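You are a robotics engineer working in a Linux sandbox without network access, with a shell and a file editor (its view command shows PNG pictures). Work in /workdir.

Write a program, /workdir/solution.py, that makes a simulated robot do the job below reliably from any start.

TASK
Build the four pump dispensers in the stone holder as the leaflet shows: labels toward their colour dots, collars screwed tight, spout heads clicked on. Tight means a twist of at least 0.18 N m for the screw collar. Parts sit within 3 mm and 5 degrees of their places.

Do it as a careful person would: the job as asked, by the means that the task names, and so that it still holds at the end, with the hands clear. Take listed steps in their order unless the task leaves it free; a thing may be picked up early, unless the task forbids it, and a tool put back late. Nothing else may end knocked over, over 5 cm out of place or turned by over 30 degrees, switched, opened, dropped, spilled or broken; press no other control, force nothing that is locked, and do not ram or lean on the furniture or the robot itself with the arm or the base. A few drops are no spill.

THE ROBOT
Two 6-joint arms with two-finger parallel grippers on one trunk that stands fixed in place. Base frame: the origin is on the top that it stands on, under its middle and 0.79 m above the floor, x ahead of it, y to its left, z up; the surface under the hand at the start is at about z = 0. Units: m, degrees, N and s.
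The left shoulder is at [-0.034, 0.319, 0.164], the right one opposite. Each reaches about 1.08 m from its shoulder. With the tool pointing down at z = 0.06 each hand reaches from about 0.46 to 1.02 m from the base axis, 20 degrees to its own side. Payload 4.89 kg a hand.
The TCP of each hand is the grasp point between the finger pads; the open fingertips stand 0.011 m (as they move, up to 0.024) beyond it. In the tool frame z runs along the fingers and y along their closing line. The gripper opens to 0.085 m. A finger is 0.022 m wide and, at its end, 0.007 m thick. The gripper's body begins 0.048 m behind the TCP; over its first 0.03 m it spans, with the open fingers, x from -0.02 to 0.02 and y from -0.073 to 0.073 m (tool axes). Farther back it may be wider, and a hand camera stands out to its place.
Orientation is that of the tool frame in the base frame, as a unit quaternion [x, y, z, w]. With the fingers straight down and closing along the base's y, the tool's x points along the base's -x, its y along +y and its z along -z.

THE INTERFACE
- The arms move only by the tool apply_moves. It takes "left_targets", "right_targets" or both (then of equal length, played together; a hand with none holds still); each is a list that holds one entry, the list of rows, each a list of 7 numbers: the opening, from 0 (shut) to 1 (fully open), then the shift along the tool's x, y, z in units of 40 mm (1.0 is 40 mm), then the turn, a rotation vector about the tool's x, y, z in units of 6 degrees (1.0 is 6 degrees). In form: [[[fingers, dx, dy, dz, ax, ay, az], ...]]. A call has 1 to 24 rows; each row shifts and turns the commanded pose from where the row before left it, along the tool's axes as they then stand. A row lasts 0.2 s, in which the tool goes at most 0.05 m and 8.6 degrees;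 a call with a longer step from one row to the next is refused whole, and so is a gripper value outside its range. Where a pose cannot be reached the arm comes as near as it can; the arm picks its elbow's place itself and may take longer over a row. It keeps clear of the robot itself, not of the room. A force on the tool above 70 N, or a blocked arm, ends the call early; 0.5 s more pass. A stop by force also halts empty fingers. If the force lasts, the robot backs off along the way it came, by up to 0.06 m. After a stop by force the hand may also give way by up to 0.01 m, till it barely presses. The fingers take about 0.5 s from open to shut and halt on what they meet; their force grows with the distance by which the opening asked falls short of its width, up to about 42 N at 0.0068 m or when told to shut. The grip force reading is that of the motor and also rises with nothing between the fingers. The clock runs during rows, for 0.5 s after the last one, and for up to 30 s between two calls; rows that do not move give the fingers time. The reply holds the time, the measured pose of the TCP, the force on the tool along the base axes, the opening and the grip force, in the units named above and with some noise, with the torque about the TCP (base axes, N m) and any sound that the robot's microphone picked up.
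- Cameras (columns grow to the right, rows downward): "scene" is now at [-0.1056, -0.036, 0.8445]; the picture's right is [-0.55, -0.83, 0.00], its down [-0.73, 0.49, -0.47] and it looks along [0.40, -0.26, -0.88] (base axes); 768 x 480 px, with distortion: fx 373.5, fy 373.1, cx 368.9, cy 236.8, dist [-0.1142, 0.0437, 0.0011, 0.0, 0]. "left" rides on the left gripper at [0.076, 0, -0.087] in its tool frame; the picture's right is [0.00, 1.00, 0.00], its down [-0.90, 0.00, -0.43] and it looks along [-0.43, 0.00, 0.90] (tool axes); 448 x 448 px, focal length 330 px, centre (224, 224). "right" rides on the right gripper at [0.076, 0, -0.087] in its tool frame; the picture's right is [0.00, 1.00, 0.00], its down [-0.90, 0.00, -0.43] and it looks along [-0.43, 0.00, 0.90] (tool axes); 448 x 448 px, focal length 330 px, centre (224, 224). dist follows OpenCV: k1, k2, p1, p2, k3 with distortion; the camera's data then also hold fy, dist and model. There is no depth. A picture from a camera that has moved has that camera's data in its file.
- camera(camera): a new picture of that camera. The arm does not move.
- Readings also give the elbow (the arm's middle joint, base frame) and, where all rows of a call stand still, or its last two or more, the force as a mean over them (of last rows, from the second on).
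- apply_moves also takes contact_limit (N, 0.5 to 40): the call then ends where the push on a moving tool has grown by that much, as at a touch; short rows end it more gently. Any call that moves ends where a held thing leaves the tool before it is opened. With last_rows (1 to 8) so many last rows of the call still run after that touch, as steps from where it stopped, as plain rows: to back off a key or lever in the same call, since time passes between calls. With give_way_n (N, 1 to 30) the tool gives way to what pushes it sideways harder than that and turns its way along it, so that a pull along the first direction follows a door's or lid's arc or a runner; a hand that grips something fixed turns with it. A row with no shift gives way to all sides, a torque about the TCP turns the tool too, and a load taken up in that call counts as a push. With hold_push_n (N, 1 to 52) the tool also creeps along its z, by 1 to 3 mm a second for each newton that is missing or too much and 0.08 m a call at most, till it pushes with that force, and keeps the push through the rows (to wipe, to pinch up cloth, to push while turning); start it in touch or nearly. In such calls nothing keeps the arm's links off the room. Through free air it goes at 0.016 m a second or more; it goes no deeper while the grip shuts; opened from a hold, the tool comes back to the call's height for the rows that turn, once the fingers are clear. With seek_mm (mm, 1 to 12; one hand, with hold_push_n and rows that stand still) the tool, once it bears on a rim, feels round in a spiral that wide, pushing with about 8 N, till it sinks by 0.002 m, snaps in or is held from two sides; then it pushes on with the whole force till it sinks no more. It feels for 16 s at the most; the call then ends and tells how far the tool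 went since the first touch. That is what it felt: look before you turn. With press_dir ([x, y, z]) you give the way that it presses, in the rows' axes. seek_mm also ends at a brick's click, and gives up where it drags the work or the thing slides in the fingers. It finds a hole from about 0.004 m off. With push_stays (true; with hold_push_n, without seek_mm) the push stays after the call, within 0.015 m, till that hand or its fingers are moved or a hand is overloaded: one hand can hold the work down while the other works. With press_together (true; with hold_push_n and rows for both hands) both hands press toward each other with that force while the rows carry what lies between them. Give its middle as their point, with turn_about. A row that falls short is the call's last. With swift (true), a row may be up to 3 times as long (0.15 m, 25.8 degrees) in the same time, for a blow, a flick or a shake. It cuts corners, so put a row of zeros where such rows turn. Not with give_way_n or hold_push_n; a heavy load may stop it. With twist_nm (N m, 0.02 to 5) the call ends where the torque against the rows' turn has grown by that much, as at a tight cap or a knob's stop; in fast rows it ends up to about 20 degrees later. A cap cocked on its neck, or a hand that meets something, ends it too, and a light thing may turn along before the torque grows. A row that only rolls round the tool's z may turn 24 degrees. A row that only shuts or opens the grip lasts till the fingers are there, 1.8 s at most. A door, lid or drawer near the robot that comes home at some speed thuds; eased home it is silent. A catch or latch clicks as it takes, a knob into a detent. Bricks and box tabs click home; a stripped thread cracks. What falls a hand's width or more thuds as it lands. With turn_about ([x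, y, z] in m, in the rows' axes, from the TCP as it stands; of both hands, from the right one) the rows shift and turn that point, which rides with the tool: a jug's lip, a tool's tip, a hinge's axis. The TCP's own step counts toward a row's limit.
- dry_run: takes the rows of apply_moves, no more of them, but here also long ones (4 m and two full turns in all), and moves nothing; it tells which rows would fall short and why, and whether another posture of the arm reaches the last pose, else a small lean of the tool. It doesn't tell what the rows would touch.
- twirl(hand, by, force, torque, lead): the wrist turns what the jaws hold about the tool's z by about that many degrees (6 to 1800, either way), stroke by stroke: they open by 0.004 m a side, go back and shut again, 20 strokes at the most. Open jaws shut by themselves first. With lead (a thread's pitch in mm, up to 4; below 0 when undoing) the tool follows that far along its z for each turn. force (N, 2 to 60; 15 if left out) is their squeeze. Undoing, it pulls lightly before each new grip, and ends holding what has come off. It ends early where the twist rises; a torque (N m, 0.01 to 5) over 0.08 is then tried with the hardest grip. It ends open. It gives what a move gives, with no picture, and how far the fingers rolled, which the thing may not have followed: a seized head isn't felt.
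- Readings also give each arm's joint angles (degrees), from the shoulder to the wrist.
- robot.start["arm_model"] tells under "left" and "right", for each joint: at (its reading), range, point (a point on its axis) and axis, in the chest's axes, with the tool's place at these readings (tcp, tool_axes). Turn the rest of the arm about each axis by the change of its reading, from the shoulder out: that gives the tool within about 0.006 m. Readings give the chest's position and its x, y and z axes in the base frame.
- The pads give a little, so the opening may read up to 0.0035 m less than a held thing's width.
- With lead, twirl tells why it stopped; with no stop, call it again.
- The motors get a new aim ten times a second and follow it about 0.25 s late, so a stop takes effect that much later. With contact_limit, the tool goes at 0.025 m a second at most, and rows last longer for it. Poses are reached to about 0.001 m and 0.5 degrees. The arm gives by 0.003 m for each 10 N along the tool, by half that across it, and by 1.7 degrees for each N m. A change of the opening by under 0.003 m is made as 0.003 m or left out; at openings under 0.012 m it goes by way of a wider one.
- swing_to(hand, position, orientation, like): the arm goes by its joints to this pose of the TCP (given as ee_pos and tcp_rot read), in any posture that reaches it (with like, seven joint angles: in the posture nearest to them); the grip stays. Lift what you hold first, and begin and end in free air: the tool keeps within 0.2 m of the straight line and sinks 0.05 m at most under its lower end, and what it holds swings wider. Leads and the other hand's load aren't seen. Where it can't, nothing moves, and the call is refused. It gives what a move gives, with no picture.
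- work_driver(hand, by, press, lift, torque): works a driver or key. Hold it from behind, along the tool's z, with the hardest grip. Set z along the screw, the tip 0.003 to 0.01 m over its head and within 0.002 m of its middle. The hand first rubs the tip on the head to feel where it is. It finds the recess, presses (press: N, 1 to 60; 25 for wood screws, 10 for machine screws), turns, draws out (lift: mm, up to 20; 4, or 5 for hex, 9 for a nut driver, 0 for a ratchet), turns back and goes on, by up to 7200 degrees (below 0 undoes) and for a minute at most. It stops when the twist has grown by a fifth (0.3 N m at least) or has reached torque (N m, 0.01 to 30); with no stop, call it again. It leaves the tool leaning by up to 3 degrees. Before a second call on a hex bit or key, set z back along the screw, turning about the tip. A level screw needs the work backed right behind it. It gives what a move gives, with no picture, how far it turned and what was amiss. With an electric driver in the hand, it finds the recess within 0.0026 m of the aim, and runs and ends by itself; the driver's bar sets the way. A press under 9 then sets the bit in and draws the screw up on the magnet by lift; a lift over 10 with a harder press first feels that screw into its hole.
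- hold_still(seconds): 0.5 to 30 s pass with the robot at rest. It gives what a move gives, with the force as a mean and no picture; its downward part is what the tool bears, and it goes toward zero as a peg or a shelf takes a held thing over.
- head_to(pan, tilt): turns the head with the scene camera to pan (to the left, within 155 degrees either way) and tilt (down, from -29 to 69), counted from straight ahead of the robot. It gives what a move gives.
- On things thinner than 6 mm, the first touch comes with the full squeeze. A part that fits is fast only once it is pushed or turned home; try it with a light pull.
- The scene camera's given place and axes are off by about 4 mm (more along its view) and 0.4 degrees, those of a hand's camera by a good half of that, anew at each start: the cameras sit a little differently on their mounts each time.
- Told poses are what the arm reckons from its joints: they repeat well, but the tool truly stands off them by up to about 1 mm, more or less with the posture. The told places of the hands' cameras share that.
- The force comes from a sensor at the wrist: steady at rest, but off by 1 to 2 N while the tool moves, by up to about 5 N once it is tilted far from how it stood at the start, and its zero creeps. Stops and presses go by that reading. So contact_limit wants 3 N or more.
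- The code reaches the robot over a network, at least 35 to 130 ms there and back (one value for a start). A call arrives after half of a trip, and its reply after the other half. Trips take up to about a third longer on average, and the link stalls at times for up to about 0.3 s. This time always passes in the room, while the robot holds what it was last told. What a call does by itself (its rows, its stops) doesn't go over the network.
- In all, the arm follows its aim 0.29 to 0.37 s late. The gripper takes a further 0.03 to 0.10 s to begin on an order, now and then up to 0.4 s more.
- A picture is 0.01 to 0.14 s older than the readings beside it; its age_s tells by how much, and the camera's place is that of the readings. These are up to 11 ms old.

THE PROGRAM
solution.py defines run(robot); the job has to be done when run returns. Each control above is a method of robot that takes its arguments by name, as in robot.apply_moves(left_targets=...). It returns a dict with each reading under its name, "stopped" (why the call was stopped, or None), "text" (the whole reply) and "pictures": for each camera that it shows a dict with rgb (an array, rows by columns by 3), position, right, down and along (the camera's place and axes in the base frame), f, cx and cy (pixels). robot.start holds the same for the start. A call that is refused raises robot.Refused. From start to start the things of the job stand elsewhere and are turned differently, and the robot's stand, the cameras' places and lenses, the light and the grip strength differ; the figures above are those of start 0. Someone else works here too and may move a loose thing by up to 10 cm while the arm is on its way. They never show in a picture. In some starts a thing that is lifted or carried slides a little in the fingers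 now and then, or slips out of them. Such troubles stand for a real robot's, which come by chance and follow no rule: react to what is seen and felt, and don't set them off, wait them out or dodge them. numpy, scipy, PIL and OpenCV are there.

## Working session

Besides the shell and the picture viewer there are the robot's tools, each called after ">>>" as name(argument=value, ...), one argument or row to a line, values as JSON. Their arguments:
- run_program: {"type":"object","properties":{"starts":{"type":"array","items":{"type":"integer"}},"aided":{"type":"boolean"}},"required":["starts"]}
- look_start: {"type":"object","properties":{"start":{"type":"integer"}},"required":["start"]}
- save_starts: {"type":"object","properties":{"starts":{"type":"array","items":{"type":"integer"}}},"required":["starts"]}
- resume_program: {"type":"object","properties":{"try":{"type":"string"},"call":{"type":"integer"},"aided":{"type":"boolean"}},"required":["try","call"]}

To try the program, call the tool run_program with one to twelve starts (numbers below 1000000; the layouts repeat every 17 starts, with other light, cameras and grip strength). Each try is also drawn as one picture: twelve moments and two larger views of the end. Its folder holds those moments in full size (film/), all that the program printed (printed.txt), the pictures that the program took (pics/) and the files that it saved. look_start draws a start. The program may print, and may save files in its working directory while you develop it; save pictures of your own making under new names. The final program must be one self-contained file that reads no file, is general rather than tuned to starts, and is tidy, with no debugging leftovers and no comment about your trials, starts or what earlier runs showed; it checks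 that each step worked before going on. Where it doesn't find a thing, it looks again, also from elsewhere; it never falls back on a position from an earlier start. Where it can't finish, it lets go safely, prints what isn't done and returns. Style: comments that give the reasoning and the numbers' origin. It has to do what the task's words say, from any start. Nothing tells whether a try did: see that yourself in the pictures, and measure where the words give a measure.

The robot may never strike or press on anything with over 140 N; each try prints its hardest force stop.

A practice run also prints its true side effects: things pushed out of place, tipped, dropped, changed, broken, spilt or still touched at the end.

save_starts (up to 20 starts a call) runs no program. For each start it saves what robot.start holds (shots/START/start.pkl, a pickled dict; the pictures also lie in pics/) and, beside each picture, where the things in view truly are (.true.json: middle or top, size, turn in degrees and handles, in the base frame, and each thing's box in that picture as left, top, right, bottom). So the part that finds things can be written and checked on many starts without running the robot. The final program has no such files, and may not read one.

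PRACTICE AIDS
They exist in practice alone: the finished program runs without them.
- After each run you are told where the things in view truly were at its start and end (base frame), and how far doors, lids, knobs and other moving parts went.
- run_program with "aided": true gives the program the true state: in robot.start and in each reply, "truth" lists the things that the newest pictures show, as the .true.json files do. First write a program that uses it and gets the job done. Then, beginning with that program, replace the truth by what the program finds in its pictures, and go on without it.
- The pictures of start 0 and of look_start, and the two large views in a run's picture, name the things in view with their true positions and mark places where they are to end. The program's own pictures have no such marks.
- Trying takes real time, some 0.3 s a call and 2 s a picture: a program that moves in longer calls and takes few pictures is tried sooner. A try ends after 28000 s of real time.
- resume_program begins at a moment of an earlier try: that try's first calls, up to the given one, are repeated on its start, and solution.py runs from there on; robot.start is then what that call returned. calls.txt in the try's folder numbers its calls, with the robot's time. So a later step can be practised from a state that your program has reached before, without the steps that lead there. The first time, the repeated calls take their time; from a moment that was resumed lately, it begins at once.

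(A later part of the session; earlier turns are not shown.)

```bash
cd /workdir; sed -n 251,460p src/e_job.py
```

```text
    def unfold(self, arm):
        """An arm may start bent over backwards, elbow down. Rows can't bring it out of that."""
        if abs(inverse(arm.hand, arm.p, arm.axes) - arm.q)[:5].max() < 5:
            return
        base, roll = np.clip(arm.q[[0, 5]], -160, 160)
        for shoulder, elbow in ((-24, 80), (-30, 95), (-15, 70), (-24, 54)):
            try:
                return arm.swing(np.array([base, shoulder, elbow, shoulder + elbow, 90, roll]))
            except self.robot.Refused:
                continue
        raise Trouble(f"the {arm.hand} arm can't be brought into its working posture")

    def look_at(self, target, distance, heading=None, pitch=10, aside=0, hands=OTHER):
        """A picture of the target by the hand that best gets a free sight of it, or None. The camera
        stands off the target by pitch degrees, toward heading or so far aside of it, as nearly as it can."""
        target = np.array(target, float)
        headings, pitches = grid(np.arange(0.0, 360, 15), pitch + np.array([-10.0, 0, 10, 20]))
        axes = pointing(headings, 14 - pitches)   # 14 degrees off the tool's z is clear of the fingers
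        eyes = target + distance * apply(turn("z", headings) @ turn("y", pitches), UP)
        screens = [b for t in self.things() if t.depth(target) < -0.003 for b in t.blocks()] + [post(SHOULDER, 0.07, 0.23)]
        sight = target + np.linspace(0.02 / distance, 1, 40)[:, None, None] * (eyes - target)
        wish = 4 * abs(pitches - pitch) + 500 * (distances(sight, screens).min(0) < 0.008)
        if heading is not None:
            wish += 4 * abs(abs(wrap(headings - heading)) - aside)
        options = []
        for hand in hands:
            q = inverse(hand, eyes - axes @ CAMERA_PLACE, axes)
            free = self.room.leeway(hand, q, hand_balls(Arm.FULL), self.blocks(), PARKED[OTHER[hand]]) > 0.003
            cost = wish + abs(q - self.arms[hand].q) @ [1, 1, 1, 0.5, 0.5, 0.2] + 100 * (hand != self.hand)
            options += [(cost[i], hand, q[i]) for i in np.flatnonzero(free)]
        options.sort(key=lambda option: option[0])
        for _, hand, q in options[:1] + options[6:7] + [o for o in options if o[1] != options[0][1]][:1]:
            try:
                self.travel(self.use(hand), q, Arm.FULL)
            except Trouble:
                continue
            return self.cameras[hand].take()
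        return None

    def look_again(self, target, distance, pitch, aside):
        """A picture of the target from another side than the last one, as a list."""
        return self.look_around([(target, distance, heading_of(self.arms[self.hand].axes), pitch, aside)])

    def look_around(self, views):
        return [picture for picture in (self.look_at(*view) for view in views) if picture]

    def sweep(self, again):
        """Pictures of the whole bench; when again, from other places."""
        random = self.room.random
        if not again:
            return self.look_around([((0.28, y, 0), 0.42, 180, 15, 0, ["left"]) for y in np.linspace(0.17, -0.53, 5)])
        return self.look_around([((random.uniform(0.2, 0.36), y, 0), 0.33, random.uniform(0, 360), 10, 0, hands)
                                 for hands, ys in ((["left"], np.linspace(0.2, -0.45, 5)), (["right"], [-0.5, -0.63])) for y in ys])

    def lacking(self, kind):
        """How many parts of this kind are neither fitted nor found."""
        return sum(kind not in parts for parts in self.built) - sum(t.kind == kind for t in self.loose)

    def survey(self):
        """Finds the holder, the rack and the parts; big things first, as they hide the small ones."""
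        for again in (False, True, True):
            pictures = self.sweep(again)
            if self.dots is None:
                self.holder = next(iter(search(rest_poses("holder"), pictures, [], lattice(*LAID_OUT, 0.006), 0.006, 1)), None)
            for kind in filter(self.lacking, STEPS):
                self.loose += search(rest_poses(kind), pictures, self.things(), lattice(*LAID_OUT, 0.003), 0.003, self.lacking(kind))
                if kind == "pump":
                    self.find_rack()
            for bottle in (t for t in self.loose if not t.faced):
                read_bottle(bottle, pictures, self.things(bottle))
            if self.dots is None and self.holder:
                self.inspect_holder()
            if self.dots is not None and not any(map(self.lacking, STEPS)):
                break
        if self.dots is None:
            raise Trouble("the holder is not to be found")
        across = [t.p[1] for t in self.things() if t.kind in ("bottle", "pump", "holder")]
        self.strip = min(across), max(across) + 0.02

    def find_rack(self):
        """The rack is a bar, 0.25 m long, in which the pumps hang in a row."""
        pumps = np.array([t.p for t in self.loose if t.kind == "pump"])
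        if len(pumps) > 1:
            along = np.linalg.svd(pumps - pumps.mean(0))[2][0]
            self.rack = Thing("rack", pumps.mean(0) * [1, 1, 0], bearing(along))
            self.rack.shape = [(block(AXIS, 0.227 - np.ptp(pumps @ along) / 2, 0.015, 0.048, 0, 0, 0), "")]

    def inspect_holder(self):
        """Measures the holder from near by, and reads its dots."""
        pictures = self.look_around([(self.holder.at(x, 0, HOLDER_TOP), 0.24) for x in (-0.05, 0.05)])
        seen = pictures and measure(self.holder, pictures, self.things(self.holder))
        if seen:
            self.dots, self.holder = read_dots(seen, pictures, self.things(self.holder)), seen

    def check_holder(self):
        """Looks whether the holder is still where it was; if not, all that it holds went with it."""
        old, others = self.holder, self.loose + [self.rack] * (self.rack is not None)
        for heading in (180, 90):
            pictures = self.look_around([(old.p, 0.36, heading)])
            if not pictures or measure(old, pictures, self.things(old)):
                return
            for new in search(rest_poses("holder"), pictures, others, lattice(old.p[:2] - 0.12, old.p[:2] + 0.12, 0.006), 0.006, 1):
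                self.holder = new.turned(turn("z", 180 * (abs(wrap(new.yaw - old.yaw)) > 90)))
                for parts in self.built:
                    for kind, part in parts.items():
                        parts[kind] = part.seen_from(old.p, old.axes).carried_by(self.holder.p, self.holder.axes)
                return

    def find(self, kind, place=None):
        """Looks for a lacking part: around the place where it was lost, from two sides, and then
        everywhere. Tells whether it was found."""
        decoys = []
        if place is not None:
            place = np.append(place[:2], 0)
            first = self.look_around([(place, 0.33)])
            if self.follow_up(kind, first, decoys, False):
                return True
            if self.follow_up(kind, first + self.look_again(place, 0.42, 20, 150), decoys, True):
                return True
        return self.follow_up(kind, self.sweep(True), decoys, True)

    def follow_up(self, kind, pictures, decoys, perched):
        """Takes a close look at whatever may be the part in these pictures: on the bench, then in
        its place, and with perched, on top of something. Notes where it was fooled."""
        others = self.things()
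        bare = [picture.without(others) for picture in pictures]
        step = 0.005 if kind == "bottle" else 0.003

        def leads_on(poses, places, step):
            avoid = self.room.fixed[len(BACKDROP):] + sum(self.room.bases.values(), []) + [post(d, 0.015, 1) for d in decoys]
            for guess in search(poses, bare, others, places[distances(places, avoid) > 0], step, 3):
                if self.examine(guess):
                    return True
                decoys.append(guess.middle)
            return False

        if leads_on(rest_poses(kind, fallen=True), lattice(*ROLLED, step), step) or self.fell_home(kind, pictures):
            return True
        if not perched:
            return False
        places = lattice((*LAID_OUT[0], 0.015), (*LAID_OUT[1], 0.14), step + 0.001)
        perches = [b for t in others if t.kind in ("holder", "rack") or t.pocket is not None for b in t.blocks()]
        return leads_on(any_poses(kind), places[distances(places, perches) < 0.012 + HEIGHT[kind] / 4], step + 0.001)

    def examine(self, guess):
        """Looks at what may be a part from two sides; if it is one, notes how it truly rests."""
        kind, others, middle = guess.kind, self.things(), guess.middle
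        pictures = self.look_around([(middle, 0.22, None, 20)]) + self.look_again(middle, 0.22, 20, 110)
        if len(pictures) < 2 or np.linalg.norm(pictures[0].p - pictures[1].p) < 0.035:
            return False
        poses = any_poses(kind) + [pose.turned(shift=-pose.middle) for pose in rest_poses(kind, fallen=True) + [guess]]
        places = lattice(middle - [0.018, 0.018, 0.012], middle + [0.018, 0.018, 0.033], 0.003)
        for part in search(poses, [picture.without(others) for picture in pictures], others, places, 0.003, 1):
            if part.floor < -0.005 or min(picture.share_of(part, others)[0] or 1 for picture in pictures) < SURE[kind]:
                return False
            standing = part.upright and measure(rest_poses(kind)[0].moved(part.p, turn("z", part.yaw)), pictures, others)
            self.loose.append(standing if standing and standing.score > part.score - 0.08 else part)
            return True
        return False

    def fell_home(self, kind, pictures):
        """Whether a pump or a collar that slipped out over its bottle went into place by itself."""
        for pocket in self.open_pockets(kind) if kind in ROUND else []:
            part = self.home(kind, pocket)
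            part.p += np.append(self.built[pocket]["bottle"].p[:2] - part.p[:2], UNSCREWED * (kind == "collar"))
            if any(measure(part, [picture], self.things()) for picture in pictures):
                for picture in self.look_around([(part.middle + 0.03 * UP, 0.2, self.holder.yaw - 90, 20)]):
                    seen = measure(part, [picture], self.things())
                    if seen and seen.score > 0.6 and has_tones(seen, picture, np.zeros(3)):
                        self.built[pocket][kind] = seen
                        return True
        return False

    def face(self, bottle):
        """Looks at a bottle from corner to corner till its label is found."""
        pictures = []
        for corner in (45, 225, 135, 315):
            pictures += self.look_around([(bottle.middle, 0.26, bottle.yaw + corner, 35)])
            seen = pictures and measure(bottle, pictures, self.things(bottle))
            if not seen:
                break
            bottle.p, bottle.axes = seen.p, seen.axes
            read_bottle(bottle, pictures, self.things(bottle))
            if bottle.faced:
                return
        self.loose.remove(bottle)
        raise Missing(bottle, "a bottle's label is not to be seen")

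    def free_spots(self):
        """Places in the strip where a picture shows the bench or a tray's floor plain and bare;
        those farthest from everything first."""
        middle = 0.6 * self.strip[1] + 0.4 * self.strip[0]
        picture = self.look_at((0.28, middle, 0), 0.40, 180)
        if picture is None:
            return []
        x, y = grid(np.arange(0.16, 0.42, 0.015), np.arange(*self.strip, 0.015))
        spots = np.column_stack([x, y, np.full(len(x), TRAY / 2)])
        at = picture.pixels(spots[:, None] + np.column_stack(grid(*[np.linspace(-0.03, 0.03, 21)] * 2, [0])))
        edgy = np.where(picture.free[at], picture.edge_maps(1).max(0)[at] > 0.5, 1).mean(1)
        room = distances(spots, self.blocks())
        chosen = []
        for i in np.argsort(edgy - np.minimum(room, 0.1)):
            if edgy[i] < 0.05 and room[i] > 0.045 and all(np.linalg.norm(spots[i] - s) > 0.035 for s in chosen):
                chosen.append(spots[i])
        return chosen
```

```bash
cd /workdir; sed -n 1,220p src/f_steps.py
```

```text
# ---------------------------------------------------------------------------------------------
# The work itself.
# ---------------------------------------------------------------------------------------------
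# For each part: how far over its place it first meets what it goes onto (m), the push (N) at which
# it has arrived, and how far over its place it may then be. A collar stops on the thread 8.5 mm
# up, or at 14 mm on the pump's flange, from where it drops when let go. A head stops 8.5 mm up
# before it clicks; at 12.5 mm it has missed the stem.
FITTING = {"bottle": (0.022, 8, 0.004), "pump": (0.070, 5, 0.003), "collar": (0.044, 4, 0.0155), "head": (0.0125, 4, 0.0105)}
PITCH = 3      # of the thread, mm
TWIST = 0.3    # N m: well over the 0.18 asked, as the wrist reads it to about 0.05
TRIES = 14     # for the four parts of one kind


class Job(Scout):
    def __init__(self, robot):
        super().__init__(robot)
        self.origin = None   # where the part in hand was taken from

    # ----- taking and setting down -----
    def pick(self, plan):
        arm, thing = self.use(plan.hand), plan.thing
        self.travel(arm, hover(arm.hand, thing, *holding(plan.load, thing)), Arm.FULL)
        pictures = []
        for gap in (0.018, 0.004):   # from the fingertips down to its top
            pictures.append(self.cameras[arm.hand].take())
            seen = measure(thing, pictures, self.things(thing))
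            if seen:
                thing.p, thing.axes = seen.p, seen.axes
            elif len(pictures) > 1:   # from higher up, something may have hidden it
                self.loose.remove(thing)
                raise Missing(thing, f"a {thing.kind} is not where it was")
            p, axes = grip_pose(thing, heading_of(holding(plan.load, thing)[1]), plan.lean)
            pinch = p[2] + pinch_depth(thing.kind) * axes[2, 2]
            depth = thing.heights.max() - (pinch - pad_reach(axes, -UP))
            arm.approach(p + (depth + gap) * UP, axes, GRIP[thing.kind][1])
        if arm.feel(p, axes, 5):   # a finger is on a tray's rim: a higher grip will do if the pads get 4.5 mm
            arm.line(arm.p + 0.0015 * UP, axes)
            if thing.heights.max() - (pinch + arm.p[2] - p[2] + 0.006 / axes[2, 2]) < 0.0045:
                thing.barred += (heading_of(axes),)
                raise Trouble(f"the fingers met something beside a {thing.kind}")
        self.loose.remove(thing)
        self.origin = thing
        self.close_on(arm, thing)
        arm.line(arm.p + hover_rise(thing) * UP, axes, step=0.02)

    def close_on(self, arm, thing):
        width, opening, _ = GRIP[thing.kind]
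        load = gripped(thing, arm.p, arm.axes)
        if abs(arm.grip(0) - (HEIGHT[thing.kind] if by_ends(load) else width)) > 0.003:
            arm.grip(opening)
            raise Missing(thing, f"the fingers did not close on a {thing.kind}")
        arm.load = load
        arm.load.shape, arm.load.barred = SHAPES[thing.kind], ()
        arm.load = in_hand(arm.load, self.cameras[arm.hand].take(), False) or arm.load

    def let_go(self, arm, gap=0.010):
        """Opens the fingers by that much, and gives the part as it stays behind."""
        thing, arm.load = arm.load.carried_by(arm.p, arm.axes), None
        arm.grip(GRIP[thing.kind][0] + gap)
        return thing

    def touch_down(self, arm, goal):
        """Lowers the load till it stands; it may hang lower in the fingers than it was taken."""
        p, axes = holding(arm.load, goal)
        arm.line(np.append(p[:2], arm.p[2]), axes)
        if not arm.feel(np.append(p[:2], arm.p[2] - arm.load.carried_by(arm.p, axes).floor - 0.012), axes, 4):
            raise Trouble(f"a {goal.kind} finds nothing to stand on")

    def set_down(self, arm, goal, turning=False):
        """Puts the load on the bench; with turning, on its foot if this grip allows it."""
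        self.travel(arm, hover(arm.hand, goal, *holding(arm.load, goal)))
        self.touch_down(arm, goal)
        while turning and can_tip(arm.load, arm.axes):
            self.quarter_turn(arm)
        thing = self.let_go(arm)
        arm.line(arm.p + hover_rise(thing) * UP)
        if not thing.fallen:
            self.loose.append(thing)
        elif not self.examine(thing):
            raise Missing(thing, f"a {thing.kind} did not stay where it was put")

    def quarter_turn(self, arm):
        """Tips a fallen part over onto its next face. While the hand swings back for it, the part
        lies on the bench between the loosened fingers, so that it can't roll off."""
        thing, heading = self.let_go(arm, 0.004), heading_of(arm.axes)
        ahead = turn("z", heading)[:, 0]
        if not thing.lying:   # upside down: a head goes onto its back, with the spout in the air
            face = thing.axes[:, 1] if thing.kind == "head" else ahead
        else:
            face = thing.axes[:, 2] * (1 if thing.kind == "head" and abs(thing.axes[2, 1]) < 0.7 else -1)
        way = 1 if face @ ahead > 0 else -1
        first, second = (pointing(heading, lean) for lean in TURNING_LEANS[::way])
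        tipped = thing.turned(second @ first.T)
        tipped.p[2] += thing.floor - tipped.floor
        # The pads stay 3 mm inside the face that is down now and the one that will be.
        pinch = thing.middle
        for direction, pose in ((-UP, thing), (way * ahead, tipped)):
            pinch = pinch - direction * max(0.003 + pad_reach(first, direction) - (pose.middle[2] - pose.floor), 0)
        if thing.kind == "head" and thing.axes[2, 1] < -0.7:
            # On its back it rolls till its spout leans out of the gap, where a swinging finger's
            # edge would topple it. So the pads first slide over the whole spout.
            arm.line(arm.p + 0.014 * thing.axes[:, 2])
        arm.line(pinch - pinch_depth(thing.kind) * first[:, 2], first)
        self.close_on(arm, thing)
        arm.line(arm.p + (0.025 + HEIGHT[thing.kind] / 3) * UP, first)
        self.touch_down(arm, tipped)

    # ----- fitting -----
    def peek(self, arm, p, axes, seat, rank):
        """A picture from near this pose, with the load moved out of the line of sight to the seat;
        with rank, from the next best place."""
        camera, back = self.cameras[arm.hand], np.cross(axes[:, 1], UP)
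        points = p + np.outer([0.035, 0.05, 0.02, 0, -0.03, -0.05], back)
        q = inverse(arm.hand, points, axes)
        free = self.room.leeway(arm.hand, q, tool_balls(arm.width, arm.load), self.blocks(), self.arms[OTHER[arm.hand]].q) > 0
        free[3] = True   # the plan has seen to that one
        views = [camera.view(point, axes) for point in points]
        shown = [len(view.edges(seat, self.things(seat) + view.hand)[0]) + 1 for view in views]
        order = np.argsort(-(shown * np.linspace(1, 0.7, len(points)) * free))
        self.travel(arm, q[order[rank % free.sum()]])
        return camera.take()

    def remeasure(self, thing, picture):
        """Notes where the picture shows the holder or a fitted part; tells whether it does."""
        seen = measure(thing, [picture], self.things(thing))
        if seen:
            thing.p, thing.axes = seen.p, seen.axes
        return seen is not None

    def line_up(self, arm, goal, rank):
        """Measures the load and its seat in one picture, so that the arm's and the camera's errors
        cancel. Gives the goal as it truly lies."""
        parts = self.built[goal.pocket]
        seat = parts.get("pump") or parts.get("bottle") or self.holder
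        p, axes = holding(arm.load, goal)
        picture = self.peek(arm, p + hover_rise(goal) * UP, axes, seat, rank)
        arm.load = in_hand(arm.load, picture, True) or arm.load
        picture.hand[1] = arm.load.carried_by(picture.hand[0].p, picture.hand[0].axes)
        if not self.remeasure(seat, picture):
            raise Trouble(f"the place for a {goal.kind} is not to be seen")
        home = self.home(goal.kind, goal.pocket)
        if parts:
            home.p[:2] = seat.p[:2]
        return home.moved(home.p, goal.axes if goal.kind in ROUND else home.axes)

    def place(self, arm, goal, rank):
        entry, force, most = FITTING[goal.kind]
        goal = self.line_up(arm, goal, rank)
        p, axes = holding(arm.load, goal)
        arm.line(p + hover_rise(goal) * UP, axes)
        arm.approach(p + (entry + 0.005) * UP, axes)
        if goal.kind == "head":   # its spout has to point right before it clicks: a last look
            arm.load = in_hand(arm.load, self.cameras[arm.hand].take(), True) or arm.load
            p, axes = holding(arm.load, goal)
            arm.approach(p + (entry + 0.003) * UP, axes)
        touched = arm.feel(p - 0.007 * UP, axes, force)
        caught = lambda: most < arm.p[2] - p[2] < entry + 0.003 and goal.kind != "pump"   # a tube would bend
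        if caught():   # on a chamfer, which has shifted the hand: push on from where it is now
            touched = arm.feel(np.append(arm.p[:2], p[2] - 0.009), axes, 2 * force)
        if caught():   # on a rim
            arm.seek(10)
        if not touched or arm.p[2] - p[2] > most:
            raise Trouble(f"a {goal.kind} does not go in")
        if goal.kind == "head":
            self.click_on(arm, goal)
        self.let_go(arm)
        goal.p[2] += UNSCREWED * (goal.kind == "collar")
        self.built[goal.pocket][goal.kind] = goal
        arm.line(p + hover_rise(goal) * UP, axes)
        if not self.sight(goal):
            del self.built[goal.pocket][goal.kind]
            raise Missing(goal, f"a {goal.kind} did not stay in its place")

    def click_on(self, arm, goal):
        """Pushes a head down its stem till it snaps. The arm gives by 3 mm for each 10 N."""
        for force in (17, 25, 30):
            if "snap" not in arm.reply["text"]:
                p, axes = holding(arm.load, goal)
                arm.feel(np.append(arm.p[:2], p[2] - 0.0005 * force), axes, force)
            if "snap" in arm.reply["text"]:
                return
            arm.load = in_hand(arm.load, self.cameras[arm.hand].take(), True) or arm.load   # the pads may slide instead
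            if arm.load.carried_by(arm.p, arm.axes).p[2] < goal.p[2] + 0.002:
                return
        raise Trouble("a head does not click on")

    def sight(self, part):
        """Whether a fitted part is to be seen in its place, from where the hand is or from the sides."""
        pictures = (self.look_at(part.middle + 0.03 * UP, 0.22, self.holder.yaw + side, 20) for side in (90, -90))
        return self.remeasure(part, self.cameras[self.hand].take()) or any(p and self.remeasure(part, p) for p in pictures)

    def screwing_plan(self, collar):
        """The hand and heading that leave the wrist free to roll by 90 degrees either way."""
        headings, plans = np.arange(0.0, 360, 10), []
        p, axes = grip_pose(collar, headings, 0 * headings)
        for hand, arm in self.arms.items():
            costs, q = self.column_costs(hand, collar, p, axes, GRIP["collar"][1]), hover(hand, collar, p, axes)
            for i in np.flatnonzero(np.isfinite(costs)):
                free = next((n for n in range(9) if not np.isfinite(costs[i - n - 1] + costs[(i + n + 1) % len(costs)])), 9)
                stroke = min(10 * free, JOINT_MAX[5] - abs(q[i, 5]))
                cost = 2 * (90 - stroke) + 0.05 * abs(q[i] - arm.q).sum() + 20 * (hand != self.hand)
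                plans.append(Plan(cost, hand, collar, headings[i], 0.0, collar))
        return self.best(plans)

    def tighten(self, pocket):
        collar = self.built[pocket]["collar"]
        plan = self.screwing_plan(collar)
        if plan is None:
            raise Trouble("no hand gets at a collar to screw it")
        arm, home, pump = self.use(plan.hand), self.home("collar", pocket), self.built[pocket]["pump"]
        self.travel(arm, hover(arm.hand, collar, *holding(plan.load, collar)), GRIP["collar"][1])
        if not self.remeasure(pump, self.cameras[arm.hand].take()):
            self.check_holder()
            raise Trouble("a bottle is not to be seen where it was")
        collar.p[:2] = pump.p[:2]
        p, axes = grip_pose(collar, plan.heading, 0.0)
        arm.approach(p, axes)
        # The fingers follow the thread down: three turns, and one to spare so that the twist ends it.
```

```bash
cd /workdir; sed -n 221,440p src/f_steps.py
```

```text
        lowest, resists = p[2] - (collar.p[2] - home.p[2]) - PITCH / 1000, False
        for _ in range(3):   # a twirl gives up after about a minute
            if not resists and arm.p[2] > lowest + 0.0003:
                arm.twirl(by=360 * 1000 * (arm.p[2] - lowest) / PITCH, force=15, torque=TWIST, lead=PITCH)
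                resists = "rose to the torque" in arm.reply["text"]
        collar.p[2] = self.gauge(arm, collar, axes)
        self.tight[pocket] = resists and collar.p[2] < home.p[2] + 0.0025
        if resists and not self.tight[pocket]:   # cocked on its thread: off with it, for a new start
            arm.grip(GRIP["collar"][1])
            arm.approach(*grip_pose(collar, plan.heading, 0.0))
            arm.twirl(by=-360 * 1000 * max(home.p[2] + UNSCREWED - collar.p[2], 0.001) / PITCH, force=30, lead=-PITCH)
            arm.grip(GRIP["collar"][1])
            collar.p[2] = home.p[2] + UNSCREWED
        arm.line(np.append(arm.p[:2], p[2] + hover_rise(collar)))
        if not self.tight[pocket]:
            raise Trouble("a collar is not screwed home yet")

    def gauge(self, arm, collar, axes):
        """The height of a collar's foot, from a touch on its top to both sides of the pump's boss."""
        opening = 0.021
        p = collar.p + (HEIGHT["collar"] + fingertip(opening)) * UP
        arm.line(p + 0.008 * UP, axes)
        arm.grip(opening)
        if not arm.feel(p - (UNSCREWED + 0.006) * UP, axes, 4):
            raise Trouble("a collar is not to be felt on its bottle")
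        height = collar.p[2] + arm.p[2] - p[2]
        arm.line(arm.p + 0.005 * UP, axes)
        return height

    def straighten(self, head):
        """Turns a head that is clicked on till its spout points to the front."""
        plan = self.choose([(head, [self.home("head", head.pocket)])])
        if plan is None:
            raise Trouble("no hand gets at a head to turn it")
        arm = self.use(plan.hand)
        self.travel(arm, hover(arm.hand, head, *holding(plan.load, head)), GRIP["head"][1])
        self.remeasure(head, self.cameras[arm.hand].take())
        if head not in self.skewed():
            return
        p, axes = holding(plan.load, head)
        off = wrap(head.yaw - self.holder.yaw)
        arm.approach(p, axes)
        arm.grip(0)
        # The bottle turns along through its 3 degrees of play; going that far beyond and back centres it again.
        for swing in turn("z", [-off - 3 * np.sign(off), -off]):
            arm.line(head.p + swing @ (p - head.p), swing @ axes)
        arm.grip(GRIP["head"][1])
        head.axes = self.holder.axes
        arm.line(arm.p + hover_rise(head) * UP)
        self.sight(head)

    # ----- the order of things -----
    def direct_plan(self, parts):
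        """A plan that takes one of these parts, all of a kind, straight home; or None."""
        parts = [part for part in parts if not needs_turning(part)]
        if not parts:
            return None
        kind, pockets = parts[0].kind, self.open_pockets(parts[0].kind)
        choices = [(parts, k) for k in pockets]
        if kind == "bottle":   # each to the dot of its colour
            unlike = np.linalg.norm(self.dots[pockets, None] - [part.colour for part in parts], axis=-1)
            choices = [([parts[i]], pockets[k]) for k, i in zip(*linear_sum_assignment(unlike))]
        plans = (self.choose([(part, self.goals(kind, k)) for part in parts]) for parts, k in choices)
        return next(filter(None, plans), None)

    def spot_plan(self, thing):
        """A plan that takes a part to a free spot: to be stood up there, or to be taken on from
        there by either hand. An upright pump can't stand anywhere."""
        if thing.kind == "pump" and thing.upright:
            return None
        goals = self.goals(thing.kind, (self.open_pockets(thing.kind) or [1])[0])
        for spot in self.free_spots()[:8]:
            there = thing.levelled() if needs_turning(thing) else thing
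            there = there.turned(shift=spot - np.append(there.middle[:2], there.floor))
            there.barred = ()
            poses = [there.turned(turn("z", yaw)) for yaw in range(0, 360, 15)]
            if not needs_turning(thing):
                self.loose.remove(thing)
                onward = lambda pose: self.choose([(pose, goals)])
                poses = poses * bool(onward(there)) if thing.upright else list(filter(onward, poses[::3]))
                self.loose.append(thing)
            plan = poses and self.choose([(thing, poses)])
            if plan:
                return plan
        return None

    def cut_off(self, goal):
        """The parts for later steps that no hand could fetch once this goal stands: the right
        arm's shoulder housing sweeps 0.2 m around its base, lower than a bottle's top."""
        if np.linalg.norm((goal.p - SHOULDER)[:2]) > 0.23:
            return []
        self.built[goal.pocket][goal.kind] = goal
        parts = [t for t in self.loose if t.kind in STEPS[STEPS.index(goal.kind) + 1:] and not self.choose([(t, [t])])]
        del self.built[goal.pocket][goal.kind]
        return parts

    def next_plan(self, kind):
        """Fallen parts come first, as they may lie in the way or roll on."""
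        parts = [t for t in self.loose if t.kind == kind]
        for group in ([t for t in parts if t.fallen], [t for t in parts if not t.fallen]):
            plan = self.direct_plan(group)
            if plan:
                early = (self.spot_plan(part) or self.direct_plan([part]) for part in self.cut_off(plan.goal))
                return next(filter(None, early), plan)
            plan = next(filter(None, map(self.spot_plan, group)), None)
            if plan:
                return plan
        raise Trouble(f"no hand gets at a {kind}")

    def fit_one(self, kind):
        """Brings one part home, or at least nearer to it."""
        if not any(t.kind == kind for t in self.loose):
            if self.lacking(kind) and self.find(kind):
                return
            raise Trouble(f"a {kind} is not to be found")
        for bottle in [t for t in self.loose if not t.fallen and not t.faced]:
            self.face(bottle)
        plan = self.next_plan(kind)
        self.pick(plan)
        arm = self.arms[plan.hand]
        if plan.goal.pocket is None:
            return self.set_down(arm, plan.goal, needs_turning(plan.thing))
        for rank in range(4):
            try:
                return self.place(arm, plan.goal, rank)
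            except Trouble as trouble:
                if arm.load is None or rank == 3:
                    raise
                print(f"Once more: {trouble}.")
                self.withdraw(arm)

    def withdraw(self, arm):
        """Straight up, out of whatever the hand is among."""
        rises = np.arange(0, 0.2, 0.01)
        leeway = self.room.leeway(arm.hand, inverse(arm.hand, arm.p + np.outer(rises, UP), arm.axes),
                                  tool_balls(arm.width, arm.load), self.blocks(), self.arms[OTHER[arm.hand]].q)
        arm.line(arm.p + rises[np.minimum(leeway, 0).argmax()] * UP, step=0.02)

    def recover(self, trouble):
        """Gets the hand clear and empty, and looks for what has gone missing. That may go wrong in its turn."""
        lost = None
        for _ in range(3):
            print(f"Trouble: {trouble}.")
            arm, lost = self.arms[self.hand], getattr(trouble, "thing", lost)
            try:
                if arm.opening == 0 and not arm.load:
                    arm.grip(min(arm.width + 0.010, Arm.FULL))
                self.withdraw(arm)
                if arm.load:
                    self.set_down(arm, self.origin)
                    self.check_holder()
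                if lost and self.lacking(lost.kind):
                    self.find(lost.kind, lost.middle)
                return
            except (Trouble, self.robot.Refused) as further:
                trouble = further
        raise Trouble(f"the hand does not get clear: {trouble}")

    def keep_at(self, step, todo):
        """Runs the step on what is still to do, till nothing is or the tries are used up."""
        failures = 0   # in a row
        for _ in range(TRIES):
            if not todo() or failures == 5:
                break
            try:
                step()
                failures = 0
            except (Trouble, self.robot.Refused) as trouble:
                failures += 1
                self.recover(trouble)

    def untight(self):
        return [k for k, parts in enumerate(self.built) if "collar" in parts and not self.tight[k]]

    def skewed(self):
        """The heads that point over 3 degrees off; 5 are allowed, and the pictures tell it to about 1."""
        return [parts["head"] for parts in self.built if "head" in parts and abs(wrap(parts["head"].yaw - self.holder.yaw)) > 3]

    def build(self):
        self.park("left")
        self.unfold(self.arms["right"])
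        self.survey()
        for kind in STEPS * 2:   # once more for a fallen part that others had hemmed in
            self.keep_at(lambda: self.fit_one(kind), lambda: self.open_pockets(kind))
            self.keep_at(lambda: self.tighten(self.untight()[0]), self.untight)
        self.keep_at(lambda: self.straighten(self.skewed()[0]), self.skewed)

    def finish(self):
        """Lets go of anything still held, parks the hands and says what is not done."""
        for arm in self.arms.values():
            try:
                if arm.load:
                    arm.feel(np.append(arm.p[:2], 0), arm.axes, 4)
                    self.let_go(arm)
                self.withdraw(arm)
                self.park(arm.hand)
            except (Trouble, self.robot.Refused) as trouble:
                print(f"The {arm.hand} arm stays where it is: {trouble}.")
        undone = [f"no {kind} in place {k + 1}" for k, parts in enumerate(self.built) for kind in STEPS if kind not in parts]
        undone += [f"the collar in place {k + 1} is not tight" for k in self.untight()]
        undone += [f"the head in place {head.pocket + 1} is askew" for head in self.skewed()]
        print(f"Not done: {'; '.join(undone)}." if undone else "All four dispensers are built.")


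def run(robot):
    job = Job(robot)
    try:
        job.build()
    except (Trouble, robot.Refused) as trouble:
        print(f"Giving up: {trouble}.")
    job.finish()
```

```bash
cd /workdir; cat dev/pj.py; echo ------; cat tmp/t_turn.py; echo ------; cat tmp/t_plan.py; echo ------; cat dev/trace.py; echo -----; cat dev/x_drill.py; echo -----; cat dev/x_drop.py; echo ----; cat dev/x_fast.py; echo; cat dev/ed.py
```

```text
import sys,re; sys.path.insert(0,'/workdir/dev')
from v import *
import v
class FakeRobot:
    start=pickle.load(open('/workdir/shots/12/start.pkl','rb'))
v.Camera=lambda arm: None
def job_at(r,call):
    """the job as it stood at the last picture up to this call"""
    L=load(r); i=max(k for k,d in enumerate(L) if d['call']<=call); d=L[i]; job=Job(FakeRobot); T=things(d)
    for t,s in zip(T,d['things']): t.fallen=s.get('fallen',t.axes[2,2]<0.999)
    job.holder=[t for t in T if t.kind=='holder'][0]; job.rack=([t for t in T if t.kind=='rack']+[None])[0]
    job.loose=[t for t in T if t.kind in STEPS and t.pocket is None]
    for t in T:
        if t.pocket is not None: job.built[t.pocket][t.kind]=t
    job.tight=['collar' in b for b in job.built]
    for h in job.arms: job.arms[h].q=PARKED[h].copy()
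    job.hand=d['hand']; job.arms[job.hand].q=d['q']
    T0=things([x for x in L if x['tag']=='pick'][0]); across=[t.p[1] for t in T0 if t.kind in ("bottle","pump","holder")]; job.strip=min(across),max(across)+0.02
    pic=mkpic(d); job.look_at=lambda *a,**k: pic; job.pic=pic; job.L=L; job.i=i
    return job
def desc(t): return '%s %s dir%.0f tilt%.0f'%(t.kind,np.rint(t.middle*1e3).astype(int).tolist(),t.direction,np.degrees(np.arccos(np.clip(t.axes[2,2],-1,1))))
------
import sys; sys.path.insert(0,'/workdir/dev')
from pj import *
j=job_at('029_start1',155); hs=np.arange(0,360,15.)
def feas(hand,spot,lean,blocks,level=RIM,rises=(0,0.035)):
    low=pointing(hs,lean); p=spot+0.018*UP-0.018*low[...,2]
    q=inverse(hand,p[:,None]+np.array(rises)[:,None]*UP,low[:,None])
    return j.room.leeway(hand,q,hand_balls(0.03),blocks,PARKED[OTHER[hand]],level).min(-1)>0
s=lambda m:''.join('#' if x else '.' for x in m)
for spot in [(0.16,-0.117),(0.204,-0.012),(0.354,-0.132),(0.399,-0.132),(0.3,-0.3),(0.3,0.1)]:
    spot=np.append(spot,0)
    for hand in j.arms:
        print(spot[:2],hand.ljust(5),'empty',s(feas(hand,spot,50,[])),s(feas(hand,spot,-40,[])),' things',s(feas(hand,spot,50,j.blocks())),s(feas(hand,spot,-40,j.blocks())), ' 42/-33',s(feas(hand,spot,42,j.blocks())),s(feas(hand,spot,-33,j.blocks())))
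------
import sys; sys.path.insert(0,'/workdir/dev')
from pj import *
ims=[]
for r,call,kind in [('029_start15',110,'collar'),('029_start15',251,'bottle'),('029_start1',155,'head'),('029_start1',183,'bottle'),('029_start1',213,'collar'),('029_start1',239,'head'),('026_start11',281,'head')]:
    j=job_at(r,call)
    for t in [t for t in j.loose if t.fallen and t.kind==kind]:
        print(r,call,desc(t),'strip',np.round(j.strip,2))
        h,l,c=grips(t)
        for hand in j.arms:
            cc=j.column_costs(hand,t,*grip_pose(t,h,l),GRIP[kind][1]); ok=np.isfinite(cc)
            print('   ',hand,'pick options',ok.sum(),sorted(set(np.rint(h[ok]%360).astype(int).tolist()))[:12])
        n=[]
        for spot in j.free_spots()[:8]:
            hs=np.arange(0,360,15.); there=Thing(kind,spot); row=[]
            for hand in j.arms:
                tot=0
                for lean in TURNING_LEANS:
                    low=pointing(hs,lean); tot=tot+j.column_costs(hand,there,spot+0.015*UP-0.018*low[...,2],low,GRIP[kind][1],RIM)
                row.append(int(np.isfinite(tot).sum()))
            n.append(((spot[:2]*1e3).astype(int).tolist(),row))
        print('    turning headings',n)
    ims.append(overlay(j.pic,[(t,(0,255,0)) for t in j.loose if t.fallen],out=448))
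sheet(ims,'tmp/m.png',4)
------


# ===== development trace: not part of the final program =====
import pickle as _pickle, time as _time, inspect as _inspect
np.set_printoptions(precision=1, suppress=True, linewidth=220)
_LOG, _NAMES = [], {'stone holder': 'holder', 'square bottle': 'bottle', 'dip tube pump': 'pump', 'screw collar': 'collar', 'spout head': 'head'}
_S = {'job': None, 'truth': [], 't0': _time.time(), 'c0': _time.process_time()}
class _Robot:
    def __init__(s, robot): s.r = robot; s.start = robot.start; s.Refused = robot.Refused; s.calls = 0; s.time = 0
    def __getattr__(s, name):
        def call(**k):
            s.calls += 1
            d = getattr(s.r, name)(**k)
            s.time = d.get('time', s.time)
            if name == 'camera': _S['truth'] = d.get('truth', [])
            else:
                extra = [l[:110] for l in d['text'].split('\n') if l and not l.startswith(('left_', 'right_', 'chest', 'head pan', 'time')) and 'joints allow' not in l and 'stops so far' not in l and 'changed by as much' not in l]
                if d.get('stopped') and 'changed by as much' not in str(d['stopped']): extra.append(str(d['stopped'])[:150])
                if extra: print('      #%d t%.0f %s %s' % (s.calls, s.time, name, extra))
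            return d
        return call
def _tag(): return '#%d t%.0f' % (_S['job'].robot.calls, _S['job'].robot.time)
def _desc(t): return 'None' if t is None else '%s %s y%.0f%s' % (t.kind, t.p * 1e3, t.direction, '' if t.axes[2, 2] > 0.9995 else ' tilt%.0f' % np.degrees(np.arccos(np.clip(t.axes[2, 2], -1, 1))))
def _err(t):
    if t is None: return ''
    c = t.at(0, -0.010 * (t.kind == 'head'), HEIGHT[t.kind] / 2)
    T = [x for x in _S['truth'] if _NAMES.get(x['name']) == t.kind and np.linalg.norm(np.array(x['centre']) - c) < 0.03]
    if not T: return ' (no truth)' if _S['truth'] else ''
    x = min(T, key=lambda x: np.linalg.norm(np.array(x['centre']) - c))
    return ' ERR %s%s%s' % ((c - x['centre']) * 1e3, '' if t.kind in ROUND else ' %.0f' % wrap(t.yaw - x['yaw']), ' truetilt %d' % x['tilt'] if x['tilt'] else '')
def _state(t): return t and dict(kind=t.kind, p=t.p.copy(), axes=t.axes.copy(), pocket=t.pocket, shape=t.shape, fallen=t.fallen)
def _wrap(owner, name, after=None, before=None):
    f = owner[name] if isinstance(owner, dict) else getattr(owner, name)
    def g(*a, **k):
        if before: before(*a, **k)
        t = _time.process_time(); r = f(*a, **k); _S['dt'] = _time.process_time() - t
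        if after: after(r, *a, **k)
        return r
    if isinstance(owner, dict): owner[name] = g
    else: setattr(owner, name, g)
def _took(pic, cam):
    pic.n = len(_LOG); arm = cam.arm
    _LOG.append(dict(cam.data, truth=_S['truth'], hand=arm.hand, tcp=arm.p.copy(), axes=arm.axes.copy(), width=arm.width, q=arm.q.copy(), mount=(cam.place, cam.axes),
                     load=_state(arm.load), things=[_state(t) for t in _S['job'].things()], call=_S['job'].robot.calls, tag=_inspect.stack()[2].function))
_wrap(Camera, 'take', _took)
_G = globals()
_wrap(_G, 'measure', lambda r, t, P, O: print('    measure pic%s %s%s' % ([p.n for p in P], _desc(t) + ' -> NONE' if r is None else '%s moved %s %.0f sc %.2f' % (t.kind, (r.p - t.p) * 1e3, wrap(r.direction - t.direction), P[-1].share_of(r, O)[0]), _err(r or t))))
_wrap(_G, 'in_hand', lambda r, t, P, c: print('    in_hand pic%d %s%s' % (P.n, 'NONE' if r is None else 'moved %s turn %s sc %.2f' % (P.hand[0].axes @ (r.p - t.p) * 1e3, Rotation.from_matrix(r.axes @ t.axes.T).as_rotvec(degrees=True), r.score), _err((r or t).carried_by(P.hand[0].p, P.hand[0].axes)))))
_wrap(_G, 'search', lambda r, poses, P, *a: print('  search %s pic%s %.0fs' % (poses[0].kind, [p.n for p in P], _S['dt']), ''.join('\n      %s sc %.2f' % (_desc(t), t.score) for t in r)))
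_wrap(_G, 'read_bottle', lambda r, b, P, O: print('    read', _desc(b), b.faced, None if b.colour is None else (b.colour * 100).astype(int)))
_wrap(_G, 'read_dots', lambda r, h, P, O: print('    dots', _desc(h), _err(h), None if r is None else (r * 100).astype(int).tolist()))
_wrap(Job, 'examine', lambda r, j, g: print('  EXAMINE', _tag(), _desc(g), '->', r and _desc(j.loose[-1]) + ' fallen %s sc %.2f' % (j.loose[-1].fallen, j.loose[-1].score) + _err(j.loose[-1])))
_wrap(Job, 'fell_home', lambda r, j, k, P: r and print('  FELL HOME', _tag(), k))
_wrap(Job, 'pick', before=lambda j, p: print('PICK', _tag(), p.hand, _desc(p.thing), 'heading %.0f lean %.0f cost %.0f ->' % (p.heading, p.lean, p.cost), p.goal.pocket, _desc(p.goal), 'cpu %.0f real %.0f' % (_time.process_time() - _S['c0'], _time.time() - _S['t0'])))
_wrap(Job, 'straighten', before=lambda j, h: print('STRAIGHTEN', _tag(), _desc(h)))
_wrap(Arm, 'seek', lambda r, a, f: print('    seek', _tag(), a.p * 1e3))
_wrap(Job, 'tighten', before=lambda j, k: print('TIGHTEN', _tag(), k))
_wrap(Job, 'screwing_plan', lambda p, j, c: print('    screw', p and (p.hand, p.heading, round(p.cost))))
_wrap(Job, 'gauge', lambda r, j, a, c, ax: print('    gauge rise %.1f' % ((r - j.home('collar', c.pocket).p[2]) * 1e3)))
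_wrap(Job, 'free_spots', lambda r, j: print('    spots', [(s[:2] * 1e3).astype(int).tolist() for s in r]))
_wrap(Job, 'recover', before=lambda j, t: print('  TIDY', _tag(), j.arms[j.hand].p * 1e3))
_wrap(Job, 'quarter_turn', before=lambda j, a: print('  QUARTER', _tag()))
_wrap(Arm, 'feel', lambda r, a, p, axes, force, o=None: print('    feel %s %s off %s f %s w %.1f' % (_tag(), r, (a.p - p) * 1e3, a.force, a.width * 1e3)))
_run = run
def run(robot):
    init = Job.__init__
    def hook(j, r): _S['job'] = j; init(j, r); print('cameras', {h: (round(c.score, 2), (c.place - CAMERA_PLACE) * 1e3) for h, c in j.cameras.items()})
    Job.__init__ = hook
    try: _run(_Robot(robot))
    finally:
        _pickle.dump(_LOG, open('log.pkl', 'wb')); print('END', _tag(), 'cpu %.0f real %.0f' % (_time.process_time() - _S['c0'], _time.time() - _S['t0']))
-----

_KINDS = ['head', 'collar', 'head', 'head', 'bottle', 'collar', 'head']
def _drill(j):
    j.park("left"); j.unfold(j.arms["right"]); j.survey()
    rng = np.random.default_rng(int(abs(j.robot.start['pictures']['scene']['position'][0]) * 1e6))
    for kind in _KINDS:
        def drop():
            for b in [t for t in j.loose if not t.fallen and not t.faced]: j.face(b)
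            parts = [t for t in j.loose if t.kind == kind and not t.fallen]
            plan = next(filter(None, (j.choose([(parts[i], j.goals(kind, int(rng.integers(4))))]) for i in rng.permutation(len(parts)))), None)
            if plan is None: raise Trouble('drill: no plan')
            j.pick(plan); arm = j.arms[plan.hand]; state['dropped'] = True
            goal = hover(arm.hand, plan.goal, *holding(arm.load, plan.goal))
            mid = arm.q + rng.uniform(0, 0.7) * (goal - arm.q)
            try: j.travel(arm, mid)
            except Trouble as t:
                if not arm.load: raise
            print('DROP', _tag(), _desc(arm.load.carried_by(arm.p, arm.axes)))
            arm.grip(GRIP[kind][0] + 0.02); arm.grip(0); arm.stopped()
        def step():
            if not state['dropped']: return drop()
            fallen = [t for t in j.loose if t.kind == kind and t.fallen]
            if not fallen:
                state['sweeps'] += 1
                if not j.find(kind): raise Trouble('drill: not found')
                return
            plan = j.spot_plan(fallen[0])
            if plan is None: state['sweeps'] += 1; raise Trouble('drill: no spot plan')
            j.pick(plan); j.set_down(j.arms[plan.hand], plan.goal, True)
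        state = {'dropped': False, 'sweeps': 0}
        lack0 = j.lacking(kind); old = [t for t in j.loose if t.fallen]
        open_ = lambda: not state['dropped'] or j.lacking(kind) > lack0 or any(t.kind == kind and t.fallen and t not in old for t in j.loose)
        j.keep_at(step, lambda: open_() and state['sweeps'] < 1)
        print('DRILL', kind, 'FAILED' if open_() else 'ok', _tag(), 'cpu %.0f real %.0f' % (_time.process_time() - _S['c0'], _time.time() - _S['t0']))
Job.build = _drill
def _show_truth(r, j, kind, place=None):
    print('    TRUE', [(np.rint(np.array(x['centre']) * 1e3).astype(int).tolist(), x['tilt']) for x in _S['truth'] if _NAMES.get(x['name']) == kind])
_wrap(Job, 'find', _show_truth)
-----

_D = {'rows': None, 'rng': None, 'n': 0}
_DROP_P = {'bottle': 0.3, 'pump': 0.3, 'collar': 0.3, 'head': 0.3}
def _arm_drop(j, plan):
    if _D['rng'] is None: _D['rng'] = np.random.default_rng(int(abs(j.robot.start['pictures']['scene']['position'][0]) * 1e6))
    _D['rows'] = int(_D['rng'].integers(3, 28)) if _D['rng'].random() < _DROP_P[plan.thing.kind] else None
_wrap(Job, 'pick', before=_arm_drop)
_move0 = Arm.move
def _move(arm, rows):
    if arm.load and _D['rows'] is not None:
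        if _D['rows'] < len(rows):
            r = [list(x) for x in rows[:_D['rows'] + 1]]; r[-1][0] = (GRIP[arm.load.kind][0] + 0.012) / Arm.FULL + 0.12 * (arm.load.kind == 'pump'); _D['rows'] = None
            arm.play(r); print('DROP', _tag(), _desc(arm.load.carried_by(arm.p, arm.axes))); arm.grip(0); arm.stopped()
        _D['rows'] -= len(rows)
    _move0(arm, rows)
Arm.move = _move
def _show_truth(r, j, kind, place=None):
    print('    TRUE', [(np.rint(np.array(x['centre']) * 1e3).astype(int).tolist(), x['tilt']) for x in _S['truth'] if _NAMES.get(x['name']) == kind])
_wrap(Job, 'find', _show_truth)
----

def _no_tighten(self, pocket):
    self.tight[pocket] = True
Job.tighten = _no_tighten

def sub(f,a,b):
    s=open(f).read(); assert s.count(a)==1,(f,a,s.count(a)); open(f,'w').write(s.replace(a,b))
def between(f,a,b,new):
    s=open(f).read(); i=s.index(a); j=s.index(b,i); open(f,'w').write(s[:i]+new+s[j:])
A,B,C,D,E,F=['/workdir/src/'+n+'.py' for n in ('a_geometry','b_room','c_things','d_eyes','e_job','f_steps')]
T='/workdir/dev/trace.py'
```

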